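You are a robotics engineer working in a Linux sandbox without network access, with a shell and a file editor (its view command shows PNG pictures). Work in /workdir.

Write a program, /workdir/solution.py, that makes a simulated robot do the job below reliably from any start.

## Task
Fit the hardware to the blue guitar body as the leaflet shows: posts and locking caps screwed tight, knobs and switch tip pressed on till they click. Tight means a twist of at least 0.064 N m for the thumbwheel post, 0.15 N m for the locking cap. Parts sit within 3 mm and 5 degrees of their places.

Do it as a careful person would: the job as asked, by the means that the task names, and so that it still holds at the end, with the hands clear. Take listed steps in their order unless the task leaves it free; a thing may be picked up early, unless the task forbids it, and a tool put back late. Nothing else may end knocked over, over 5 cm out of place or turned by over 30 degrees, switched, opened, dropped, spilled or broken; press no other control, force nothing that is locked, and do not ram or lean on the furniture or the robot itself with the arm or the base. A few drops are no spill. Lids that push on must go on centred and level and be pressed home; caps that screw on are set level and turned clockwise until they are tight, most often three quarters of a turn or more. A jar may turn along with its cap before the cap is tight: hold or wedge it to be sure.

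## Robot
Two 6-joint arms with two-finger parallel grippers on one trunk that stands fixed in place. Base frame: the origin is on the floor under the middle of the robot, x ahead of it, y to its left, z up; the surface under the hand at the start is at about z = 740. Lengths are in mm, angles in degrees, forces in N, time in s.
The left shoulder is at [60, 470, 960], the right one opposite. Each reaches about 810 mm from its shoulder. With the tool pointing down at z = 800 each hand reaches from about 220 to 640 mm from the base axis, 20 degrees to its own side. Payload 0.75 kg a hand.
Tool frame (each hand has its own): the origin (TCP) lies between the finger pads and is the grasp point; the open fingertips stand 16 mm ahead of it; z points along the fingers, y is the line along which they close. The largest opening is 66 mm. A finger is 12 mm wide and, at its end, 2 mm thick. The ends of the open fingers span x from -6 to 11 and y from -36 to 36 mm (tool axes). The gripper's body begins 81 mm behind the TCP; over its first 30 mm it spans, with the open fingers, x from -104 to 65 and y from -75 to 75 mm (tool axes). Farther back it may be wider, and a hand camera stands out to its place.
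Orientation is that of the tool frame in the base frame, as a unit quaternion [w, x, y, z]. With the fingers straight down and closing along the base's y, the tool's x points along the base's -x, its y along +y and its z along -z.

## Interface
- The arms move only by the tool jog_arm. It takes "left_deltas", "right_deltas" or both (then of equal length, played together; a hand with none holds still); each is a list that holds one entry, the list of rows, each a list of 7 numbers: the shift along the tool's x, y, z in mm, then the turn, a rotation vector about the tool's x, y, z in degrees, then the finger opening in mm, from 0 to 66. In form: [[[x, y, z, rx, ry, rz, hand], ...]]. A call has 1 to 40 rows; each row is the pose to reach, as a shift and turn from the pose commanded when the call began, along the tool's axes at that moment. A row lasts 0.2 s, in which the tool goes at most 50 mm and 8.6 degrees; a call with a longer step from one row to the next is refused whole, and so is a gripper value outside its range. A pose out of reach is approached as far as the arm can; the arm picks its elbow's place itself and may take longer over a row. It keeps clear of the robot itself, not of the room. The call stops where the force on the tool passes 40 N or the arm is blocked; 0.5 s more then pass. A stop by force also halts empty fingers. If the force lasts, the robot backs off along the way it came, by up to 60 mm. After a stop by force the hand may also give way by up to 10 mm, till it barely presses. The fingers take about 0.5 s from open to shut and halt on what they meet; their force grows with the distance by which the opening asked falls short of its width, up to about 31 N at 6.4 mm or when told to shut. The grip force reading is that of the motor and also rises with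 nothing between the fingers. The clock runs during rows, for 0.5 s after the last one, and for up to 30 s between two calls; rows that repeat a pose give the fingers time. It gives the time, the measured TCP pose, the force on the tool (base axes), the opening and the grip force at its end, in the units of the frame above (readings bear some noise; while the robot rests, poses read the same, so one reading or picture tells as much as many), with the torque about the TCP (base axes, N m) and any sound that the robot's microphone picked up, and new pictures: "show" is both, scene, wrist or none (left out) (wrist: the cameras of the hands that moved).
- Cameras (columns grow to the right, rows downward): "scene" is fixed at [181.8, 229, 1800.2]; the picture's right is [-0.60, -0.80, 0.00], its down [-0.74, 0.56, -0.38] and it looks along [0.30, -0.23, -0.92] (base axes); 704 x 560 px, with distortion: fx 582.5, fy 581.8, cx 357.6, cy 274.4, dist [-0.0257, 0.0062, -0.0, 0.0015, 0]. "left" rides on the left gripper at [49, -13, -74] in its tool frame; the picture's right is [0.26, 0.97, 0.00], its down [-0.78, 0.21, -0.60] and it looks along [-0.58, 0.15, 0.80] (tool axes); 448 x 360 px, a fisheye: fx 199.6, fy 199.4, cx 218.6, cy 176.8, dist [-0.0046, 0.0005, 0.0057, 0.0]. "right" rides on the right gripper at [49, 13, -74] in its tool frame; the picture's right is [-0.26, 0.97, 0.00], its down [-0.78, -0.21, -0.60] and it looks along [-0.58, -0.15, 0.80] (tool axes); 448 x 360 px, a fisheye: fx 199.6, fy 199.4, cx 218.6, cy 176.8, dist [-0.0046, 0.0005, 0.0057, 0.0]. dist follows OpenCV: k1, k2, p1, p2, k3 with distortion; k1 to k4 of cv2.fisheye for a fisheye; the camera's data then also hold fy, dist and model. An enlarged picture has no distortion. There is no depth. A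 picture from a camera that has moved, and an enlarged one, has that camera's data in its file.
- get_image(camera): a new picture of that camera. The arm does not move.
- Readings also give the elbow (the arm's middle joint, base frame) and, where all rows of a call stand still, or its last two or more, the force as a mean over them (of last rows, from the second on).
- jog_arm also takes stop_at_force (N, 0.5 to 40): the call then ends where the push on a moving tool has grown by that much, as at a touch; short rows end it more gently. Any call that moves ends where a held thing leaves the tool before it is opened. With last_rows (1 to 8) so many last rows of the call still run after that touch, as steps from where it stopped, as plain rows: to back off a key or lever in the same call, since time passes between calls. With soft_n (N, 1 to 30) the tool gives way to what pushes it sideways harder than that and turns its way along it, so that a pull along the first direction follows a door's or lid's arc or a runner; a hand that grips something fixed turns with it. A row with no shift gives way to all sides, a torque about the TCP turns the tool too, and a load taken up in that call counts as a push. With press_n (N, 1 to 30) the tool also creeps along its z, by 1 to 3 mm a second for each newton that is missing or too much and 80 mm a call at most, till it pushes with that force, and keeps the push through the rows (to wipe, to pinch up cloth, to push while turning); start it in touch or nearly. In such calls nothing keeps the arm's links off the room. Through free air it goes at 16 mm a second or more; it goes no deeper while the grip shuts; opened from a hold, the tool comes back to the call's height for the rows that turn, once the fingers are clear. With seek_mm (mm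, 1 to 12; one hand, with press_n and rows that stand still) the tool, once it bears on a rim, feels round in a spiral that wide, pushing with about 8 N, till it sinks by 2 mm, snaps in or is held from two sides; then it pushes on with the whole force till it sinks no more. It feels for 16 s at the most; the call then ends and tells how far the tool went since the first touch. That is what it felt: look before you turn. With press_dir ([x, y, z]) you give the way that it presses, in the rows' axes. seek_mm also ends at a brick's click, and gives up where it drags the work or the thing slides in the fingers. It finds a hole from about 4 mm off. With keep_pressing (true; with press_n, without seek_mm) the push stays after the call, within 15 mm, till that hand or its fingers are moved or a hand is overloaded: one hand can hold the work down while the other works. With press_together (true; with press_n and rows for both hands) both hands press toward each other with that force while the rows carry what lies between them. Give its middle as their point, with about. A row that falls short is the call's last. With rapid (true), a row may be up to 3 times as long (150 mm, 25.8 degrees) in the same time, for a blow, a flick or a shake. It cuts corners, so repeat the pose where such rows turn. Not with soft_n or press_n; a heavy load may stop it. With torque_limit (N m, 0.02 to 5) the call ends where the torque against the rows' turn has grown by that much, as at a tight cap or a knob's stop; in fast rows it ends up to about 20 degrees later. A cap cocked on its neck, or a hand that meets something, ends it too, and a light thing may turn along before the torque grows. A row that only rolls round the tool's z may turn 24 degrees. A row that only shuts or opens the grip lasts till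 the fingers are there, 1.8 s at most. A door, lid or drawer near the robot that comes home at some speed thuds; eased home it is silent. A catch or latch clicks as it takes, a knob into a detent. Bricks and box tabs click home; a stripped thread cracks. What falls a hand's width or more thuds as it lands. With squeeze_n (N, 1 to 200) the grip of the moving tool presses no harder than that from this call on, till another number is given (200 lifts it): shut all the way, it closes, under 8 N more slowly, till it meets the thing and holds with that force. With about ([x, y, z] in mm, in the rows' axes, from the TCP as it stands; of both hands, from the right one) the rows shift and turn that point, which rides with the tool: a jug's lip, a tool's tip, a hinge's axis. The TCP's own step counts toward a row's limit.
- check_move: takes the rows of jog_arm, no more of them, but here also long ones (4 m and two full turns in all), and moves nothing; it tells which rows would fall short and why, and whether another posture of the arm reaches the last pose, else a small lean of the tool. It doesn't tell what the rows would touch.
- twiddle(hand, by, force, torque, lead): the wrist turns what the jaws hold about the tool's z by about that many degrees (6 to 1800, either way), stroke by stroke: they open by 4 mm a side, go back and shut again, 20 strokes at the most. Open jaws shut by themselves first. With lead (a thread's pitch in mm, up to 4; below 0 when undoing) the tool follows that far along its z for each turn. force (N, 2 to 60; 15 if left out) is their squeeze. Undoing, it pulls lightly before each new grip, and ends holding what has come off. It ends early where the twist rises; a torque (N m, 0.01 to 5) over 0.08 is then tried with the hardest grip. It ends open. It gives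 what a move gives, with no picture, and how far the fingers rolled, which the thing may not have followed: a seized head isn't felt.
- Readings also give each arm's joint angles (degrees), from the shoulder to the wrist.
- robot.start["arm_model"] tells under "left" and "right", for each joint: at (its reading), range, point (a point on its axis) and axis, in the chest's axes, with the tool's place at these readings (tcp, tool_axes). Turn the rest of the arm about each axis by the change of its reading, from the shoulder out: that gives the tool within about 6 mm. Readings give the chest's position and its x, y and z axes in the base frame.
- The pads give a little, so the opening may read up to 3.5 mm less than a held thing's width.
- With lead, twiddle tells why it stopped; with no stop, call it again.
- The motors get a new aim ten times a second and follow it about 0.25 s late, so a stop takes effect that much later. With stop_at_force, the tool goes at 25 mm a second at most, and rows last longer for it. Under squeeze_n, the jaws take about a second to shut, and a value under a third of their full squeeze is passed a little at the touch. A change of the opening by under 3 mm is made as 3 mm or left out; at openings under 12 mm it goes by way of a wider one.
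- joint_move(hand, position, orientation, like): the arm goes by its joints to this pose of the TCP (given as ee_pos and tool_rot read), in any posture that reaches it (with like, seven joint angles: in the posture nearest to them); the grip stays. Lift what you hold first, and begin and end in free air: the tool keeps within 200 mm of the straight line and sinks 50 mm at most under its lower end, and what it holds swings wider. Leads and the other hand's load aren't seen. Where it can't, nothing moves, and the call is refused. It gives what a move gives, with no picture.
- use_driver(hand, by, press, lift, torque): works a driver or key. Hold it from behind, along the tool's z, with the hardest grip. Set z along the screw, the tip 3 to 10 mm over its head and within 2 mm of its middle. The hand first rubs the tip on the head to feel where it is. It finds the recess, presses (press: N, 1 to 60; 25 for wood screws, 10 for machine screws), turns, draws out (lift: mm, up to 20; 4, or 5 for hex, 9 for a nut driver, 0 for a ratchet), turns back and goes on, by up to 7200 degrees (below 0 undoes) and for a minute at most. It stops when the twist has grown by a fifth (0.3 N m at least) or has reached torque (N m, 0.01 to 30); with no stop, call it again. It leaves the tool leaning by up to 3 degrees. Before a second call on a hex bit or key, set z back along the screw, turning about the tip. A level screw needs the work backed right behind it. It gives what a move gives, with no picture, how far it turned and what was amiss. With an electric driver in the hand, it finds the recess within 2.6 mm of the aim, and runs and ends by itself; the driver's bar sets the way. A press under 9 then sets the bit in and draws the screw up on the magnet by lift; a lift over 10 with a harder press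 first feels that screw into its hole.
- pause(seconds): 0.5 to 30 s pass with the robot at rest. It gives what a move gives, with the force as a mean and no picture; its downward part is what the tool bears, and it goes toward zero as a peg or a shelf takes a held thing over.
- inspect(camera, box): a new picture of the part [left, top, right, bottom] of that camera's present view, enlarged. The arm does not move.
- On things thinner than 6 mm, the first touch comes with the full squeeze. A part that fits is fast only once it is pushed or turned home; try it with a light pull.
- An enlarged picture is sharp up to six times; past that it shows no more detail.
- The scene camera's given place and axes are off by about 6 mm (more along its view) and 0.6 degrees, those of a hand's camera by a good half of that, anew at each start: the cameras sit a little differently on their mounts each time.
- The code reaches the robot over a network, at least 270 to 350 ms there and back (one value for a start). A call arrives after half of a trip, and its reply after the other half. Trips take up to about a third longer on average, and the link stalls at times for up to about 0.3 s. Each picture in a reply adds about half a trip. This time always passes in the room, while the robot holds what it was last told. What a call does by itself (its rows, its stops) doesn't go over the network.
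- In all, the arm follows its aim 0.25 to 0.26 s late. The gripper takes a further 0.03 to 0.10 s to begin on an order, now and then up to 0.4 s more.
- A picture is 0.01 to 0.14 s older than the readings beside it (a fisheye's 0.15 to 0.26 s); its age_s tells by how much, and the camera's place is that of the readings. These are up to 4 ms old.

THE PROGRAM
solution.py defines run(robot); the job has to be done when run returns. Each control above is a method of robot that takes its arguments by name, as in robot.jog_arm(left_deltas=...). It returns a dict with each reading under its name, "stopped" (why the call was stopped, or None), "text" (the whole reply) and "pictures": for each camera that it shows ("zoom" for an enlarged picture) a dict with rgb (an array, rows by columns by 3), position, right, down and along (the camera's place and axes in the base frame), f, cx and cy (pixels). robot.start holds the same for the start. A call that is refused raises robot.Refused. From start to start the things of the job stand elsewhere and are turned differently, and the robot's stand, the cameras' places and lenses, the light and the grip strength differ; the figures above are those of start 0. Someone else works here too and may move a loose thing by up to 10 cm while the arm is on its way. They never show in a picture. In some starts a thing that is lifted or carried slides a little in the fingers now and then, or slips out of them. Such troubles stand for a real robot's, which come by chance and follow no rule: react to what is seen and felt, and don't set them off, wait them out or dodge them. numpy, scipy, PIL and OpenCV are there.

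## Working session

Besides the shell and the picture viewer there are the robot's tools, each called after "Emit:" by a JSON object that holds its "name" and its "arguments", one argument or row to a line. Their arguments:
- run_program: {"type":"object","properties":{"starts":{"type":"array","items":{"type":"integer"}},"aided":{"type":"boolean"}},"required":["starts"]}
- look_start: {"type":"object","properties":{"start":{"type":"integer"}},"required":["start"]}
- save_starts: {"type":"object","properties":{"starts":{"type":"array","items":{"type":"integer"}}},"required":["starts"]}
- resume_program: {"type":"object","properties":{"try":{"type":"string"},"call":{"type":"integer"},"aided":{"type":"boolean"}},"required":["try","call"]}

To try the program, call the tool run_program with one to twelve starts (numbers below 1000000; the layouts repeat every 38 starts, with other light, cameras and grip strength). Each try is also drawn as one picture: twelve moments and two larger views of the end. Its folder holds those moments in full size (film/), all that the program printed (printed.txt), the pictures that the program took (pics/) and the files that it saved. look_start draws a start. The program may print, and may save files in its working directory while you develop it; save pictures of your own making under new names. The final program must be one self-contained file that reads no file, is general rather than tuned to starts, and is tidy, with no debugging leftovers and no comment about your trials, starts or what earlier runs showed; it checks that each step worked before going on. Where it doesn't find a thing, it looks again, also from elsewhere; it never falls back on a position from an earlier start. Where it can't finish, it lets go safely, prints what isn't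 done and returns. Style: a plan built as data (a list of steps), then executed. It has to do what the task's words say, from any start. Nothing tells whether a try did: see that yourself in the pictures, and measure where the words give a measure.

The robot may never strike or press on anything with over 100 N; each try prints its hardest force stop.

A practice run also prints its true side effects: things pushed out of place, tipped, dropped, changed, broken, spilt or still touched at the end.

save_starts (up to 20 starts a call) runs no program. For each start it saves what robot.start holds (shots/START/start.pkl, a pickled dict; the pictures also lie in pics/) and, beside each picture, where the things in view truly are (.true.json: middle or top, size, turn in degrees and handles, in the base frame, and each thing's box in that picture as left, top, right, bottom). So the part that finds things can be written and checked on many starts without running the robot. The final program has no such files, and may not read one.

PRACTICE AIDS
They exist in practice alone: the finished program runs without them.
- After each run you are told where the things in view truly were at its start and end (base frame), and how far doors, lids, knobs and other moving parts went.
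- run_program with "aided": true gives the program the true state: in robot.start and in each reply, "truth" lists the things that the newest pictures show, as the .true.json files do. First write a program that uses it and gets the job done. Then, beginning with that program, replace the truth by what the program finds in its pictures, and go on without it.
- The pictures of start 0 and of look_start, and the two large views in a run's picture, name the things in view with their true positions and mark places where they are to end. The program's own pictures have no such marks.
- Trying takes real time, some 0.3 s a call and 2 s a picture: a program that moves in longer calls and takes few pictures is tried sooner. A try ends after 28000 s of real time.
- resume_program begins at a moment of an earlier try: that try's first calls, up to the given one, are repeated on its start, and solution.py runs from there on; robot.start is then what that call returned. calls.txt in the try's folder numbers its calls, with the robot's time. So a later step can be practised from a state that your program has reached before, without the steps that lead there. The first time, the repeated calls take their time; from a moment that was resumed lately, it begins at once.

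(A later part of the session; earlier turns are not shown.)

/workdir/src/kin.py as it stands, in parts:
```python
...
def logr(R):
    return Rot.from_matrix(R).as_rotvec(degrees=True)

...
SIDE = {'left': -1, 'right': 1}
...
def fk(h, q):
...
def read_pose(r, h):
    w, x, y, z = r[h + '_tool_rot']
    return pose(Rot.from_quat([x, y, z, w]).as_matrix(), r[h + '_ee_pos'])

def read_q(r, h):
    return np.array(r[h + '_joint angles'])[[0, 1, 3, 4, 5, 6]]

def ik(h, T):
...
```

```bash
cd /workdir; cat >> dev.py <<'EOF'
def jac(h,q):
    T=fk(h,q); J=np.zeros((6,6))
    for k in range(6):
        d=np.zeros(6); d[k]=1e-3; U=fk(h,q+d); J[:,k]=np.r_[U[:3,3]-T[:3,3],logr(U[:3,:3]@T[:3,:3].T)]/1e-3
    return J
def fineq(r,h):
    q=read_q(r,h); T=fk(h,q); M=read_pose(r,h); J=jac(h,q)
    A=np.vstack([J[:3]/.06,J[3:]/.05,np.eye(6)/.035]); b=np.r_[(M[:3,3]-T[:3,3])/.06,logr(M[:3,:3]@T[:3,:3].T)/.05,np.zeros(6)]
    return q+np.linalg.lstsq(A,b,rcond=None)[0]
EOF
python3 -c "
from dev import *
for st in (0,2):
  log=pickle.load(open(f'runs/006_start{st}/log.pkl','rb'))
  for h in SIDE:
    D={}
    for n,k,r,t,cmd,tag in log:
        if tag: D.setdefault(tag,[]).append((ik(h,cmd[h]),fineq(r,h),cmd[h][:3,3]-r[h+'_ee_pos']))
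    if st==0 and h=='left':
        q0=D['stair'][0][0]
        for c,q,e in D['stair']+D['creep']: print(c-q0,q-q0)
    for m in ('re','re_slow','relax','dither','fwd'):
        A=D[m][1::2] if m=='fwd' else D[m]
        L=np.array([c-q for c,q,e in A]); E=np.array([e for c,q,e in A]); c,q,e=D[m+'_p'][0]
        print(st,h,m,L.mean(0),L.std(0),'xyz sd',E.std(0),'creep',e-E[-1])
"
```

```text
[0. 0. 0. 0. 0. 0.] [-0.18 -0.59 -0.42  0.36  0.17 -0.18]
[0.05 0.17 0.12 0.08 0.08 0.1 ] [-0.11 -0.25 -0.32  0.33  0.34 -0.08]
[0.1  0.33 0.23 0.17 0.17 0.2 ] [-0.1  -0.25  0.18  0.36  0.06  0.04]
[0.15 0.5  0.35 0.25 0.25 0.3 ] [-0.06  0.08  0.21  0.94  0.36  0.01]
[0.2  0.67 0.47 0.33 0.33 0.4 ] [-0.03  0.23  0.24  0.91  0.34  0.1 ]
[0.25 0.83 0.58 0.42 0.42 0.5 ] [0.06 0.24 0.3  0.95 0.37 0.19]
[0.3 1.  0.7 0.5 0.5 0.6] [0.12 0.46 0.38 0.95 0.54 0.25]
[0.35 1.17 0.82 0.58 0.58 0.7 ] [0.18 0.75 0.53 0.94 0.69 0.31]
[0.4  1.33 0.93 0.67 0.67 0.8 ] [0.21 0.77 0.77 0.94 0.52 0.33]
[0.45 1.5  1.05 0.75 0.75 0.9 ] [0.28 1.2  0.85 0.95 0.85 0.42]
[0.5  1.67 1.17 0.83 0.83 1.  ] [0.3  1.2  0.89 1.23 0.87 0.74]
[0.55 1.83 1.28 0.92 0.92 1.1 ] [0.35 1.45 0.92 1.24 1.11 0.79]
[0.5  1.67 1.17 0.83 0.83 1.  ] [0.44 1.62 0.93 1.15 1.17 1.01]
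[0.45 1.5  1.05 0.75 0.75 0.9 ] [0.44 1.64 0.94 1.38 0.92 0.43]
[0.4  1.33 0.93 0.67 0.67 0.8 ] [0.44 1.65 0.89 1.05 0.84 0.51]
[0.35 1.17 0.82 0.58 0.58 0.7 ] [0.44 1.62 0.76 1.03 0.93 0.5 ]
[0.3 1.  0.7 0.5 0.5 0.6] [0.28 1.64 0.65 1.02 0.7  0.22]
[0.25 0.83 0.58 0.42 0.42 0.5 ] [0.28 1.63 0.65 0.89 0.71 0.2 ]
[0.2  0.67 0.47 0.33 0.33 0.4 ] [0.27 1.61 0.51 0.93 0.73 0.12]
[0.15 0.5  0.35 0.25 0.25 0.3 ] [0.25 1.6  0.35 0.56 0.41 0.13]
[0.1  0.33 0.23 0.17 0.17 0.2 ] [0.23 1.51 0.37 0.57 0.24 0.13]
[0.05 0.17 0.12 0.08 0.08 0.1 ] [ 0.11  1.41  0.35  0.67  0.05 -0.06]
[0. 0. 0. 0. 0. 0.] [ 0.06  1.31  0.3   0.47  0.11 -0.09]
[-0.05 -0.17 -0.12 -0.08 -0.08 -0.1 ] [ 0.03  1.22 -0.16  0.54  0.44 -0.17]
[-0.1  -0.33 -0.23 -0.17 -0.17 -0.2 ] [-0.11  1.08 -0.2   0.44  0.25 -0.58]
[-0.15 -0.5  -0.35 -0.25 -0.25 -0.3 ] [-0.08  0.63 -0.2   0.04 -0.13 -0.48]
[-0.2  -0.67 -0.47 -0.33 -0.33 -0.4 ] [-0.12  0.54 -0.23 -0.04 -0.16 -0.59]
[-0.25 -0.83 -0.58 -0.42 -0.42 -0.5 ] [-0.15  0.3  -0.23  0.08 -0.16 -0.58]
[-0.3 -1.  -0.7 -0.5 -0.5 -0.6] [-0.25  0.29 -0.62 -0.06 -0.07 -0.79]
[-0.35 -1.17 -0.82 -0.58 -0.58 -0.7 ] [-0.32  0.01 -0.61 -0.28 -0.54 -0.7 ]
[-0.4  -1.33 -0.93 -0.67 -0.67 -0.8 ] [-0.34 -0.24 -0.62 -0.33 -0.66 -0.88]
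[-0.45 -1.5  -1.05 -0.75 -0.75 -0.9 ] [-0.47 -0.34 -0.62 -0.22 -0.67 -0.97]
[-0.5  -1.67 -1.17 -0.83 -0.83 -1.  ] [-0.48 -0.35 -1.03 -0.23 -0.56 -1.16]
[-0.55 -1.83 -1.28 -0.92 -0.92 -1.1 ] [-0.47 -0.72 -1.13 -0.43 -0.99 -1.16]
[-0.6 -2.  -1.4 -1.  -1.  -1.2] [-0.55 -0.81 -1.2  -0.35 -0.84 -1.17]
[-0.65 -2.17 -1.52 -1.08 -1.08 -1.3 ] [-0.59 -0.8  -1.32 -0.55 -0.82 -1.27]
[-0.65 -2.17 -1.52 -1.08 -1.08 -1.3 ] [-0.58 -0.86 -1.39 -0.52 -0.81 -1.27]
[-0.65 -2.17 -1.52 -1.08 -1.08 -1.3 ] [-0.6  -0.91 -1.45 -0.53 -0.8  -1.28]
[-0.65 -2.17 -1.52 -1.08 -1.08 -1.3 ] [-0.59 -0.95 -1.52 -0.53 -0.76 -1.25]
[-0.65 -2.17 -1.52 -1.08 -1.08 -1.3 ] [-0.59 -1.   -1.6  -0.53 -0.76 -1.25]
0 left re [-0.07  0.43 -0.42 -0.67 -0.31 -0.01] [0.07 0.13 0.18 0.15 0.19 0.1 ] xyz sd [0.41 0.31 0.42] creep [-0.4  0.3 -0.2]
0 left re_slow [-0.05  0.46 -0.44 -0.73 -0.21 -0.02] [0.06 0.08 0.16 0.11 0.14 0.09] xyz sd [0.38 0.43 0.33] creep [-0.3  0.1 -0.1]
0 left relax [ 0.01  0.12 -0.18 -0.54 -0.13  0.16] [0.07 0.05 0.14 0.13 0.19 0.08] xyz sd [0.44 0.35 0.36] creep [-0.1  0.1 -0.1]
0 left dither [-0.02 -0.45  0.03 -0.48 -0.2   0.13] [0.05 0.05 0.14 0.12 0.1  0.11] xyz sd [0.62 0.64 0.83] creep [ 0.   0.  -0.3]
0 left fwd [-0.1   0.4  -0.29 -0.67 -0.41  0.03] [0.07 0.09 0.16 0.11 0.15 0.11] xyz sd [0.37 0.47 0.26] creep [-0.3  0.2 -0.1]
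0 right re [-0.06  0.37 -0.47 -1.13 -0.17  0.56] [0.14 0.09 0.06 0.17 0.16 0.25] xyz sd [0.46 0.48 0.35] creep [-0.4 -0.1 -0.1]
0 right re_slow [-0.01  0.37 -0.51 -1.15 -0.14  0.63] [0.08 0.09 0.15 0.11 0.15 0.19] xyz sd [0.56 0.41 0.36] creep [-0.3  0.   0. ]
0 right relax [ 0.1   0.01 -0.21 -0.96 -0.06  0.86] [0.08 0.06 0.11 0.11 0.13 0.16] xyz sd [0.44 0.38 0.23] creep [-0.1  0.   0. ]
0 right dither [ 0.06 -0.33 -0.21 -0.97  0.06  0.63] [0.04 0.05 0.08 0.05 0.1  0.12] xyz sd [0.59 0.21 0.44] creep [-0.1 -0.1 -0.1]
0 right fwd [ 0.03  0.36 -0.49 -1.17 -0.18  0.69] [0.04 0.09 0.11 0.13 0.2  0.15] xyz sd [0.59 0.3  0.23] creep [-0.3 -0.1  0. ]
2 left re [-0.14  0.45 -0.27 -0.58 -0.42 -0.08] [0.07 0.14 0.25 0.09 0.2  0.12] xyz sd [0.41 0.64 0.44] creep [-0.5  0.3  0. ]
2 left re_slow [-0.15  0.38 -0.2  -0.65 -0.33  0.03] [0.06 0.1  0.18 0.1  0.11 0.14] xyz sd [0.68 0.41 0.57] creep [-0.4  0.2 -0.1]
2 left relax [-0.03  0.06 -0.02 -0.47 -0.16  0.22] [0.09 0.12 0.21 0.1  0.22 0.15] xyz sd [0.53 0.53 0.53] creep [ 0.3 -0.3  0.4]
2 left dither [ 0.03 -0.48 -0.06 -0.48 -0.04  0.1 ] [0.08 0.09 0.13 0.08 0.14 0.13] xyz sd [0.69 0.63 0.97] creep [-0.1  0.  -0.3]
2 left fwd [-0.09  0.35 -0.15 -0.7  -0.34  0.08] [0.07 0.12 0.2  0.12 0.19 0.16] xyz sd [0.51 0.38 0.51] creep [-0.2  0.1  0.1]
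2 right re [-0.07  0.38 -0.4  -0.56 -0.19  0.12] [0.1  0.08 0.15 0.11 0.18 0.21] xyz sd [0.53 0.54 0.51] creep [-0.4 -0.1 -0.2]
2 right re_slow [-0.09  0.37 -0.27 -0.55 -0.36  0.09] [0.11 0.1  0.11 0.1  0.19 0.13] xyz sd [0.59 0.38 0.49] creep [-0.5  0.  -0.2]
2 right relax [-0.01  0.15 -0.19 -0.4  -0.01  0.24] [0.09 0.07 0.12 0.12 0.1  0.2 ] xyz sd [0.52 0.35 0.37] creep [-0.2  0.  -0.1]
2 right dither [ 0.01 -0.24 -0.06 -0.39 -0.09  0.23] [0.07 0.12 0.1  0.09 0.11 0.18] xyz sd [0.51 0.38 0.47] creep [-0.2  0.  -0.1]
2 right fwd [-0.01  0.41 -0.37 -0.68 -0.22  0.29] [0.05 0.1  0.11 0.21 0.14 0.12] xyz sd [0.4  0.43 0.32] creep [-0.4  0.1 -0.1]
```

```bash
cd /workdir; python3 -c "
from dev import *
for st in (0,2):
  log=pickle.load(open(f'runs/006_start{st}/log.pkl','rb'))
  for h in SIDE:
    D={}
    for n,k,r,t,cmd,tag in log:
        if tag: D.setdefault(tag,[]).append((ik(h,cmd[h]),fineq(r,h),cmd[h][:3,3]-r[h+'_ee_pos'],logr(cmd[h][:3,:3]@read_pose(r,h)[:3,:3].T),r[h+'_ft_force']))
    A=D['fwd'][0::2]
    print(st,h,np.array([c-q for c,q,*e in A]).std(0),np.array([a[2] for a in A]).std(0),np.array([a[3] for a in A]).std(0))
    if st==0 and h=='left':
        for a in A: print(a[0]-a[1],a[2],a[3],a[4])
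        for a in D['dither']: print(a[0]-a[1],a[2],a[3],a[4])
"
```

```text
0 left [0.06 0.11 0.2  0.15 0.17 0.12] [0.4  0.33 0.32] [0.08 0.14 0.09]
[-0.19  0.6  -0.71 -0.48 -0.02 -0.21] [ 4.27  0.22 -1.39] [ 0.34 -0.3  -0.23] [-4.2, 3.5, 1.1]
[-0.09  0.52 -0.43 -0.69 -0.27 -0.  ] [ 3.77  0.22 -1.89] [ 0.34 -0.52 -0.23] [-4.0, 3.1, -0.1]
[ 0.03  0.6  -0.6  -0.89 -0.15 -0.01] [ 3.67 -0.48 -1.69] [ 0.48 -0.65 -0.44] [-3.8, 4.1, 0.4]
[-0.02  0.5  -0.48 -0.66 -0.16  0.08] [ 3.17 -0.18 -1.59] [ 0.22 -0.52 -0.24] [-4.1, 2.2, 0.4]
[-0.02  0.38 -0.32 -0.86 -0.26  0.12] [ 3.37  0.32 -1.09] [ 0.34 -0.65 -0.23] [-5.0, 3.1, 0.6]
[-0.08  0.42 -0.4  -0.68 -0.24 -0.  ] [ 3.57  0.22 -1.19] [ 0.34 -0.52 -0.23] [-3.9, 4.3, 0.6]
[ 0.02  0.38 -0.26 -0.87 -0.4   0.27] [ 3.27 -0.08 -1.39] [ 0.22 -0.65 -0.24] [-3.8, 2.8, -0.6]
[-0.07  0.5  -0.41 -0.46 -0.16  0.01] [ 2.77  0.02 -2.09] [ 0.21 -0.3  -0.13] [-3.0, 3.0, 0.2]
[-0.06  0.46 -0.31 -0.77 -0.34  0.13] [ 3.47  0.32 -1.99] [ 0.44 -0.52 -0.1 ] [-4.0, 2.8, -0.2]
[-0.04  0.23  0.09 -0.89 -0.66  0.09] [ 3.07  0.82 -1.79] [ 0.35 -0.77 -0.34] [-3.3, 3.5, 0.5]
[ 0.04 -0.44  0.16 -0.43 -0.27  0.3 ] [ 1.19 -0.04  3.64] [-0.15 -0.63 -0.03] [-0.4, -0.1, -0.5]
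[-0.02 -0.51  0.01 -0.45 -0.36  0.08] [ 2.51 -0.49  5.2 ] [-0.32 -0.79 -0.15] [-1.0, 1.7, -0.2]
[-0.03 -0.37 -0.18 -0.6  -0.07 -0.03] [2.77 0.12 4.85] [ 0.01 -0.79 -0.27] [-1.1, 0.3, -0.3]
[-0.02 -0.38  0.15 -0.69 -0.32  0.22] [2.22 0.75 3.3 ] [-0.01 -0.8  -0.08] [-1.4, 0.8, -1.2]
[ 0.01 -0.49 -0.12 -0.65 -0.12  0.17] [ 2.64 -0.1   5.65] [-0.07 -0.87 -0.19] [0.1, 0.5, -0.5]
[ 0.03 -0.44 -0.14 -0.37 -0.25  0.05] [ 2.2  -1.17  5.25] [-0.36 -0.72 -0.21] [-0.7, 0.7, -0.6]
[-0.09 -0.49 -0.09 -0.5  -0.16  0.02] [2.89 0.3  5.43] [-0.26 -0.77 -0.12] [0.4, 0.7, -1.8]
[-0.02 -0.46  0.15 -0.43 -0.12  0.15] [1.25 0.74 3.84] [-0.11 -0.55 -0.03] [0.3, -0.4, -1.1]
[-0.12 -0.42  0.12 -0.3  -0.08  0.06] [1.59 1.18 3.53] [-0.02 -0.41  0.02] [2.0, -1.0, -1.3]
[-0.   -0.55  0.2  -0.42 -0.3   0.28] [1.42 0.15 4.42] [-0.29 -0.79  0.05] [1.4, -0.2, -0.3]
0 right [0.07 0.08 0.11 0.14 0.13 0.21] [0.47 0.29 0.21] [0.13 0.1  0.15]
2 left [0.09 0.07 0.14 0.13 0.16 0.21] [0.77 0.46 0.45] [0.09 0.12 0.11]
2 right [0.06 0.07 0.15 0.12 0.19 0.07] [0.45 0.36 0.46] [0.08 0.13 0.11]
```

```bash
cd /workdir && ls -la . src exp runs && cat src/kin.py src/cam0.py exp/base.py
```

```text
.:
total 45696
drwxr-xr-x  9 agent agent     4096 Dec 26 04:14 .
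drwxr-xr-x 22 root  root      4096 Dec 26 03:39 ..
drwx------  3 agent agent     4096 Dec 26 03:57 .config
-rw-r--r--  1 agent agent    80254 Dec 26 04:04 cal.pkl
-rw-r--r--  1 agent agent 46536454 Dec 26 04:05 cal2.pkl
-rw-r--r--  1 agent agent     1440 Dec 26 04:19 dev.py
drwxr-xr-x  2 agent agent     4096 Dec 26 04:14 exp
-rw-r--r--  1 agent agent   106128 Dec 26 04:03 outline0.npy
drwxr-xr-x  2 agent agent     4096 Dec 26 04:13 pics
drwxr-xr-x 11 agent agent     4096 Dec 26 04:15 runs
drwxr-xr-x 22 agent agent     4096 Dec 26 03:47 shots
-rw-r--r--  1 agent agent     7346 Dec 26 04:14 solution.py
drwxr-xr-x  2 agent agent     4096 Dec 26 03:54 src
drwxr-xr-x  3 agent agent     4096 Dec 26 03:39 start0
-rw-r--r--  1 agent agent      674 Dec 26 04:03 t1.py
-rw-r--r--  1 agent agent     3332 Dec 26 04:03 t2.py
-rw-r--r--  1 agent agent     2925 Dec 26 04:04 t3.py

exp:
total 28
drwxr-xr-x 2 agent agent 4096 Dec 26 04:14 .
drwxr-xr-x 9 agent agent 4096 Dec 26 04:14 ..
-rw-r--r-- 1 agent agent 1938 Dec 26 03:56 base.py
-rw-r--r-- 1 agent agent 1513 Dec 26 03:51 e1.py
-rw-r--r-- 1 agent agent 1033 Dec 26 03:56 e2.py
-rw-r--r-- 1 agent agent 3485 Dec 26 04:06 e3.py
-rw-r--r-- 1 agent agent 1169 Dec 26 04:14 e4.py

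runs:
total 44
drwxr-xr-x 11 agent agent 4096 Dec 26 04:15 .
drwxr-xr-x  9 agent agent 4096 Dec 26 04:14 ..
drwxr-xr-x  4 agent agent 4096 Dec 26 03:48 002_start0
drwxr-xr-x  4 agent agent 4096 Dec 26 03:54 003_start0
drwxr-xr-x  4 agent agent 4096 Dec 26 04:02 004_start0
drwxr-xr-x  4 agent agent 4096 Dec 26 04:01 004_start1
drwxr-xr-x  4 agent agent 4096 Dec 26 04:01 004_start2
drwxr-xr-x  4 agent agent 4096 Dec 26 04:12 005_start0
drwxr-xr-x  4 agent agent 4096 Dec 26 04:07 005_start1
drwxr-xr-x  4 agent agent 4096 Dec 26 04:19 006_start0
drwxr-xr-x  4 agent agent 4096 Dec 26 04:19 006_start2

src:
total 16
drwxr-xr-x 2 agent agent 4096 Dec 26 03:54 .
drwxr-xr-x 9 agent agent 4096 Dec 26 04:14 ..
-rw-r--r-- 1 agent agent 2180 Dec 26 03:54 cam0.py
-rw-r--r-- 1 agent agent 2059 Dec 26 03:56 kin.py
import numpy as np
from scipy.spatial.transform import Rotation as Rot

def unit(v):
    v = np.asarray(v, float)
    return v / np.linalg.norm(v)

def rotv(v):
    return Rot.from_rotvec(np.asarray(v, float), degrees=True).as_matrix()

def logr(R):
    return Rot.from_matrix(R).as_rotvec(degrees=True)

def pose(R=np.eye(3), p=(0, 0, 0)):
    T = np.eye(4); T[:3, :3] = R; T[:3, 3] = p
    return T

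def inv(T):
    return pose(T[:3, :3].T, -T[:3, :3].T @ T[:3, 3])

def rx(a): return rotv([a, 0, 0])
def ry(a): return rotv([0, a, 0])
def rz(a): return rotv([0, 0, a])
DOWN = np.diag([-1., 1, -1])
SIDE = {'left': -1, 'right': 1}
def shoulder(h): return np.array([60., -470. * SIDE[h], 960.])

def fk(h, q):
    s = SIDE[h]
    R = rz(s * q[0]) @ ry(q[1])
    e = shoulder(h) + R @ [59.55, 0, 300]
    R = R @ ry(q[2])
    w = e + R @ [0, 0, 300]
    R = R @ rz(s * q[3]) @ ry(q[4]) @ rz(s * q[5])
    return pose(R, w + R @ [0, 0, 199.74])

def read_pose(r, h):
    w, x, y, z = r[h + '_tool_rot']
    return pose(Rot.from_quat([x, y, z, w]).as_matrix(), r[h + '_ee_pos'])

def read_q(r, h):
    return np.array(r[h + '_joint angles'])[[0, 1, 3, 4, 5, 6]]

def ik(h, T):
    s = SIDE[h]
    w = T[:3, 3] - 199.74 * T[:3, 2] - shoulder(h)
    az = np.degrees(np.arctan2(w[1], w[0])); d = np.linalg.norm(w); a, b = 305.853, 300.
    if d > a + b - 1e-6: return None
    bend = np.degrees(np.arccos((d*d - a*a - b*b) / (2*a*b)))
    q1 = np.degrees(np.arccos(w[2] / d) - np.arccos((a*a + d*d - b*b) / (2*a*d))) - 11.227
    q2 = bend + 11.227
    M = (rz(az) @ ry(q1 + q2)).T @ T[:3, :3]
    q4 = np.degrees(np.arccos(np.clip(M[2, 2], -1, 1)))
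    q3 = np.degrees(np.arctan2(M[1, 2], M[0, 2])); q5 = np.degrees(np.arctan2(M[2, 1], -M[2, 0]))
    return np.array([s*az, q1, q2, s*q3, q4, s*q5])

def tool(p, yaw, lean=0):
    """yaw: azimuth of the tool's -x; lean>0: camera side low (tool z tips towards yaw)"""
    return pose(rz(yaw) @ ry(-lean) @ DOWN, p)
def az(h, p):
    d = np.asarray(p, float) - shoulder(h); return np.degrees(np.arctan2(d[1], d[0]))
import cv2
class View:
    def __init__(s, p):
        s.rgb = p.get('rgb'); s.f = p['f']; s.fy = p.get('fy', p['f']); s.c = np.array([p['cx'], p['cy']])
        s.model = p.get('model'); s.dist = np.array(p.get('dist', [0]*5), float)
        R = np.array([p['right'], p['down'], p['along']]).T
        u, _, vt = np.linalg.svd(R)
        s.T = pose(u @ vt, p['position'])
    def pix(s, Pc):
        Pc = np.asarray(Pc, float)
        if s.model == 'fisheye':
            r = np.hypot(Pc[..., 0], Pc[..., 1]) + 1e-12
            t = np.arctan2(r, Pc[..., 2]); k = s.dist
            d = t * (1 + t**2 * (k[0] + t**2 * (k[1] + t**2 * (k[2] + t**2 * k[3]))))
            xy = Pc[..., :2] * (d / r)[..., None]
        else:
            xy = Pc[..., :2] / np.maximum(Pc[..., 2:], 1e-3)
            if s.model == 'radial':
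                k1, k2, p1, p2, k3 = s.dist; x, y = xy[..., 0], xy[..., 1]; r2 = x*x + y*y
                g = 1 + r2 * (k1 + r2 * (k2 + r2 * k3))
                xy = np.stack([x*g + 2*p1*x*y + p2*(r2 + 2*x*x), y*g + p1*(r2 + 2*y*y) + 2*p2*x*y], -1)
        return xy * [s.f, s.fy] + s.c
    def project(s, P, T=None):
        T = s.T if T is None else T
        return s.pix((np.asarray(P, float) - T[:3, 3]) @ T[:3, :3])
    def rayc(s, uv):
        xy = (np.asarray(uv, float) - s.c) / [s.f, s.fy]
        if s.model == 'fisheye':
            d = np.linalg.norm(xy, axis=-1) + 1e-12; t = d.copy(); k = s.dist
            for _ in range(8):
                t = d / (1 + t**2 * (k[0] + t**2 * (k[1] + t**2 * (k[2] + t**2 * k[3]))))
            return np.concatenate([xy * (np.sin(t) / d)[..., None], np.cos(t)[..., None]], -1)
        r = np.concatenate([xy, np.ones_like(xy[..., :1])], -1)
        if s.model == 'radial':
            for _ in range(8):
                r[..., :2] += (np.asarray(uv, float) - s.pix(r)) / [s.f, s.fy]
        return r / np.linalg.norm(r, axis=-1, keepdims=True)
    def ray(s, uv, T=None):
        T = s.T if T is None else T
        return s.rayc(uv) @ T[:3, :3].T
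    def onz(s, uv, z, T=None):
        T = s.T if T is None else T
        d = s.ray(uv, T)
        return T[:3, 3] + d * ((z - T[2, 3]) / d[..., 2])[..., None]
import pickle, time, os, sys
class Rig:
    def __init__(s, robot):
        s.robot=robot; s.log=[]; s.r=robot.start; s.grip={'left':66,'right':66}
        s.cmd={h:read_pose(s.r,h) for h in SIDE}
        s.log.append(('start',{},s.r,0,dict(s.cmd),None)); s.tag=None
    def call(s,name,**k):
        t=time.time()
        r=getattr(s.robot,name)(**k)
        if 'left_ee_pos' in r: s.r=r
        s.log.append((name,k,r,time.time()-t,dict(s.cmd),s.tag))
        return r
    def rows(s,paths,**k):
        n=max(len(p) for p in paths.values())
        for i0 in range(0,n,40):
            kw={}
            for h,P in paths.items():
                P=(P+[P[-1]]*(n-len(P)))[i0:i0+40]
                C=inv(s.cmd[h])
                kw[h+'_deltas']=[[[float(a) for a in [*(C@T)[:3,3],*logr((C@T)[:3,:3]),s.grip[h]]] for T in P]]
                s.cmd[h]=P[-1]
            r=s.call('jog_arm',**kw,**(k if i0+40>=n else {}))
            if r['stopped']: print('stopped',r['stopped'])
        return r
    def path(s,h,T,step=40,ang=7.5):
        q0=ik(h,s.cmd[h]); q1=ik(h,T)
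        assert q1 is not None,('unreachable',h,T)
        for n in range(1,200):
            P=[fk(h,q0+(q1-q0)*i/n) for i in range(n+1)]
            if all(np.linalg.norm(a[:3,3]-b[:3,3])<step and np.linalg.norm(logr(a[:3,:3].T@b[:3,:3]))<ang for a,b in zip(P,P[1:])): break
        return P[1:]+[P[-1]]
    def go(s,show=None,**Ts):
        return s.rows({h:s.path(h,T) for h,T in Ts.items()},**({'show':show} if show else {}))
    def zoom(s,cam,P,z):
        p=dict(s.robot.start['pictures'][cam]); v=View(p)
        if cam!='scene': v.T=read_pose(s.r,cam)@inv(read_pose(s.robot.start,cam))@v.T
        u=v.project(P); H,W=p['rgb'].shape[:2]; w,hh=W/z/2,H/z/2
        u=np.clip(u,[w,hh],[W-w,H-hh])
        return s.call('inspect',camera=cam,box=[int(round(a)) for a in [u[0]-w,u[1]-hh,u[0]+w,u[1]+hh]])
    def dump(s): pickle.dump(s.log,open('log.pkl','wb'))
```

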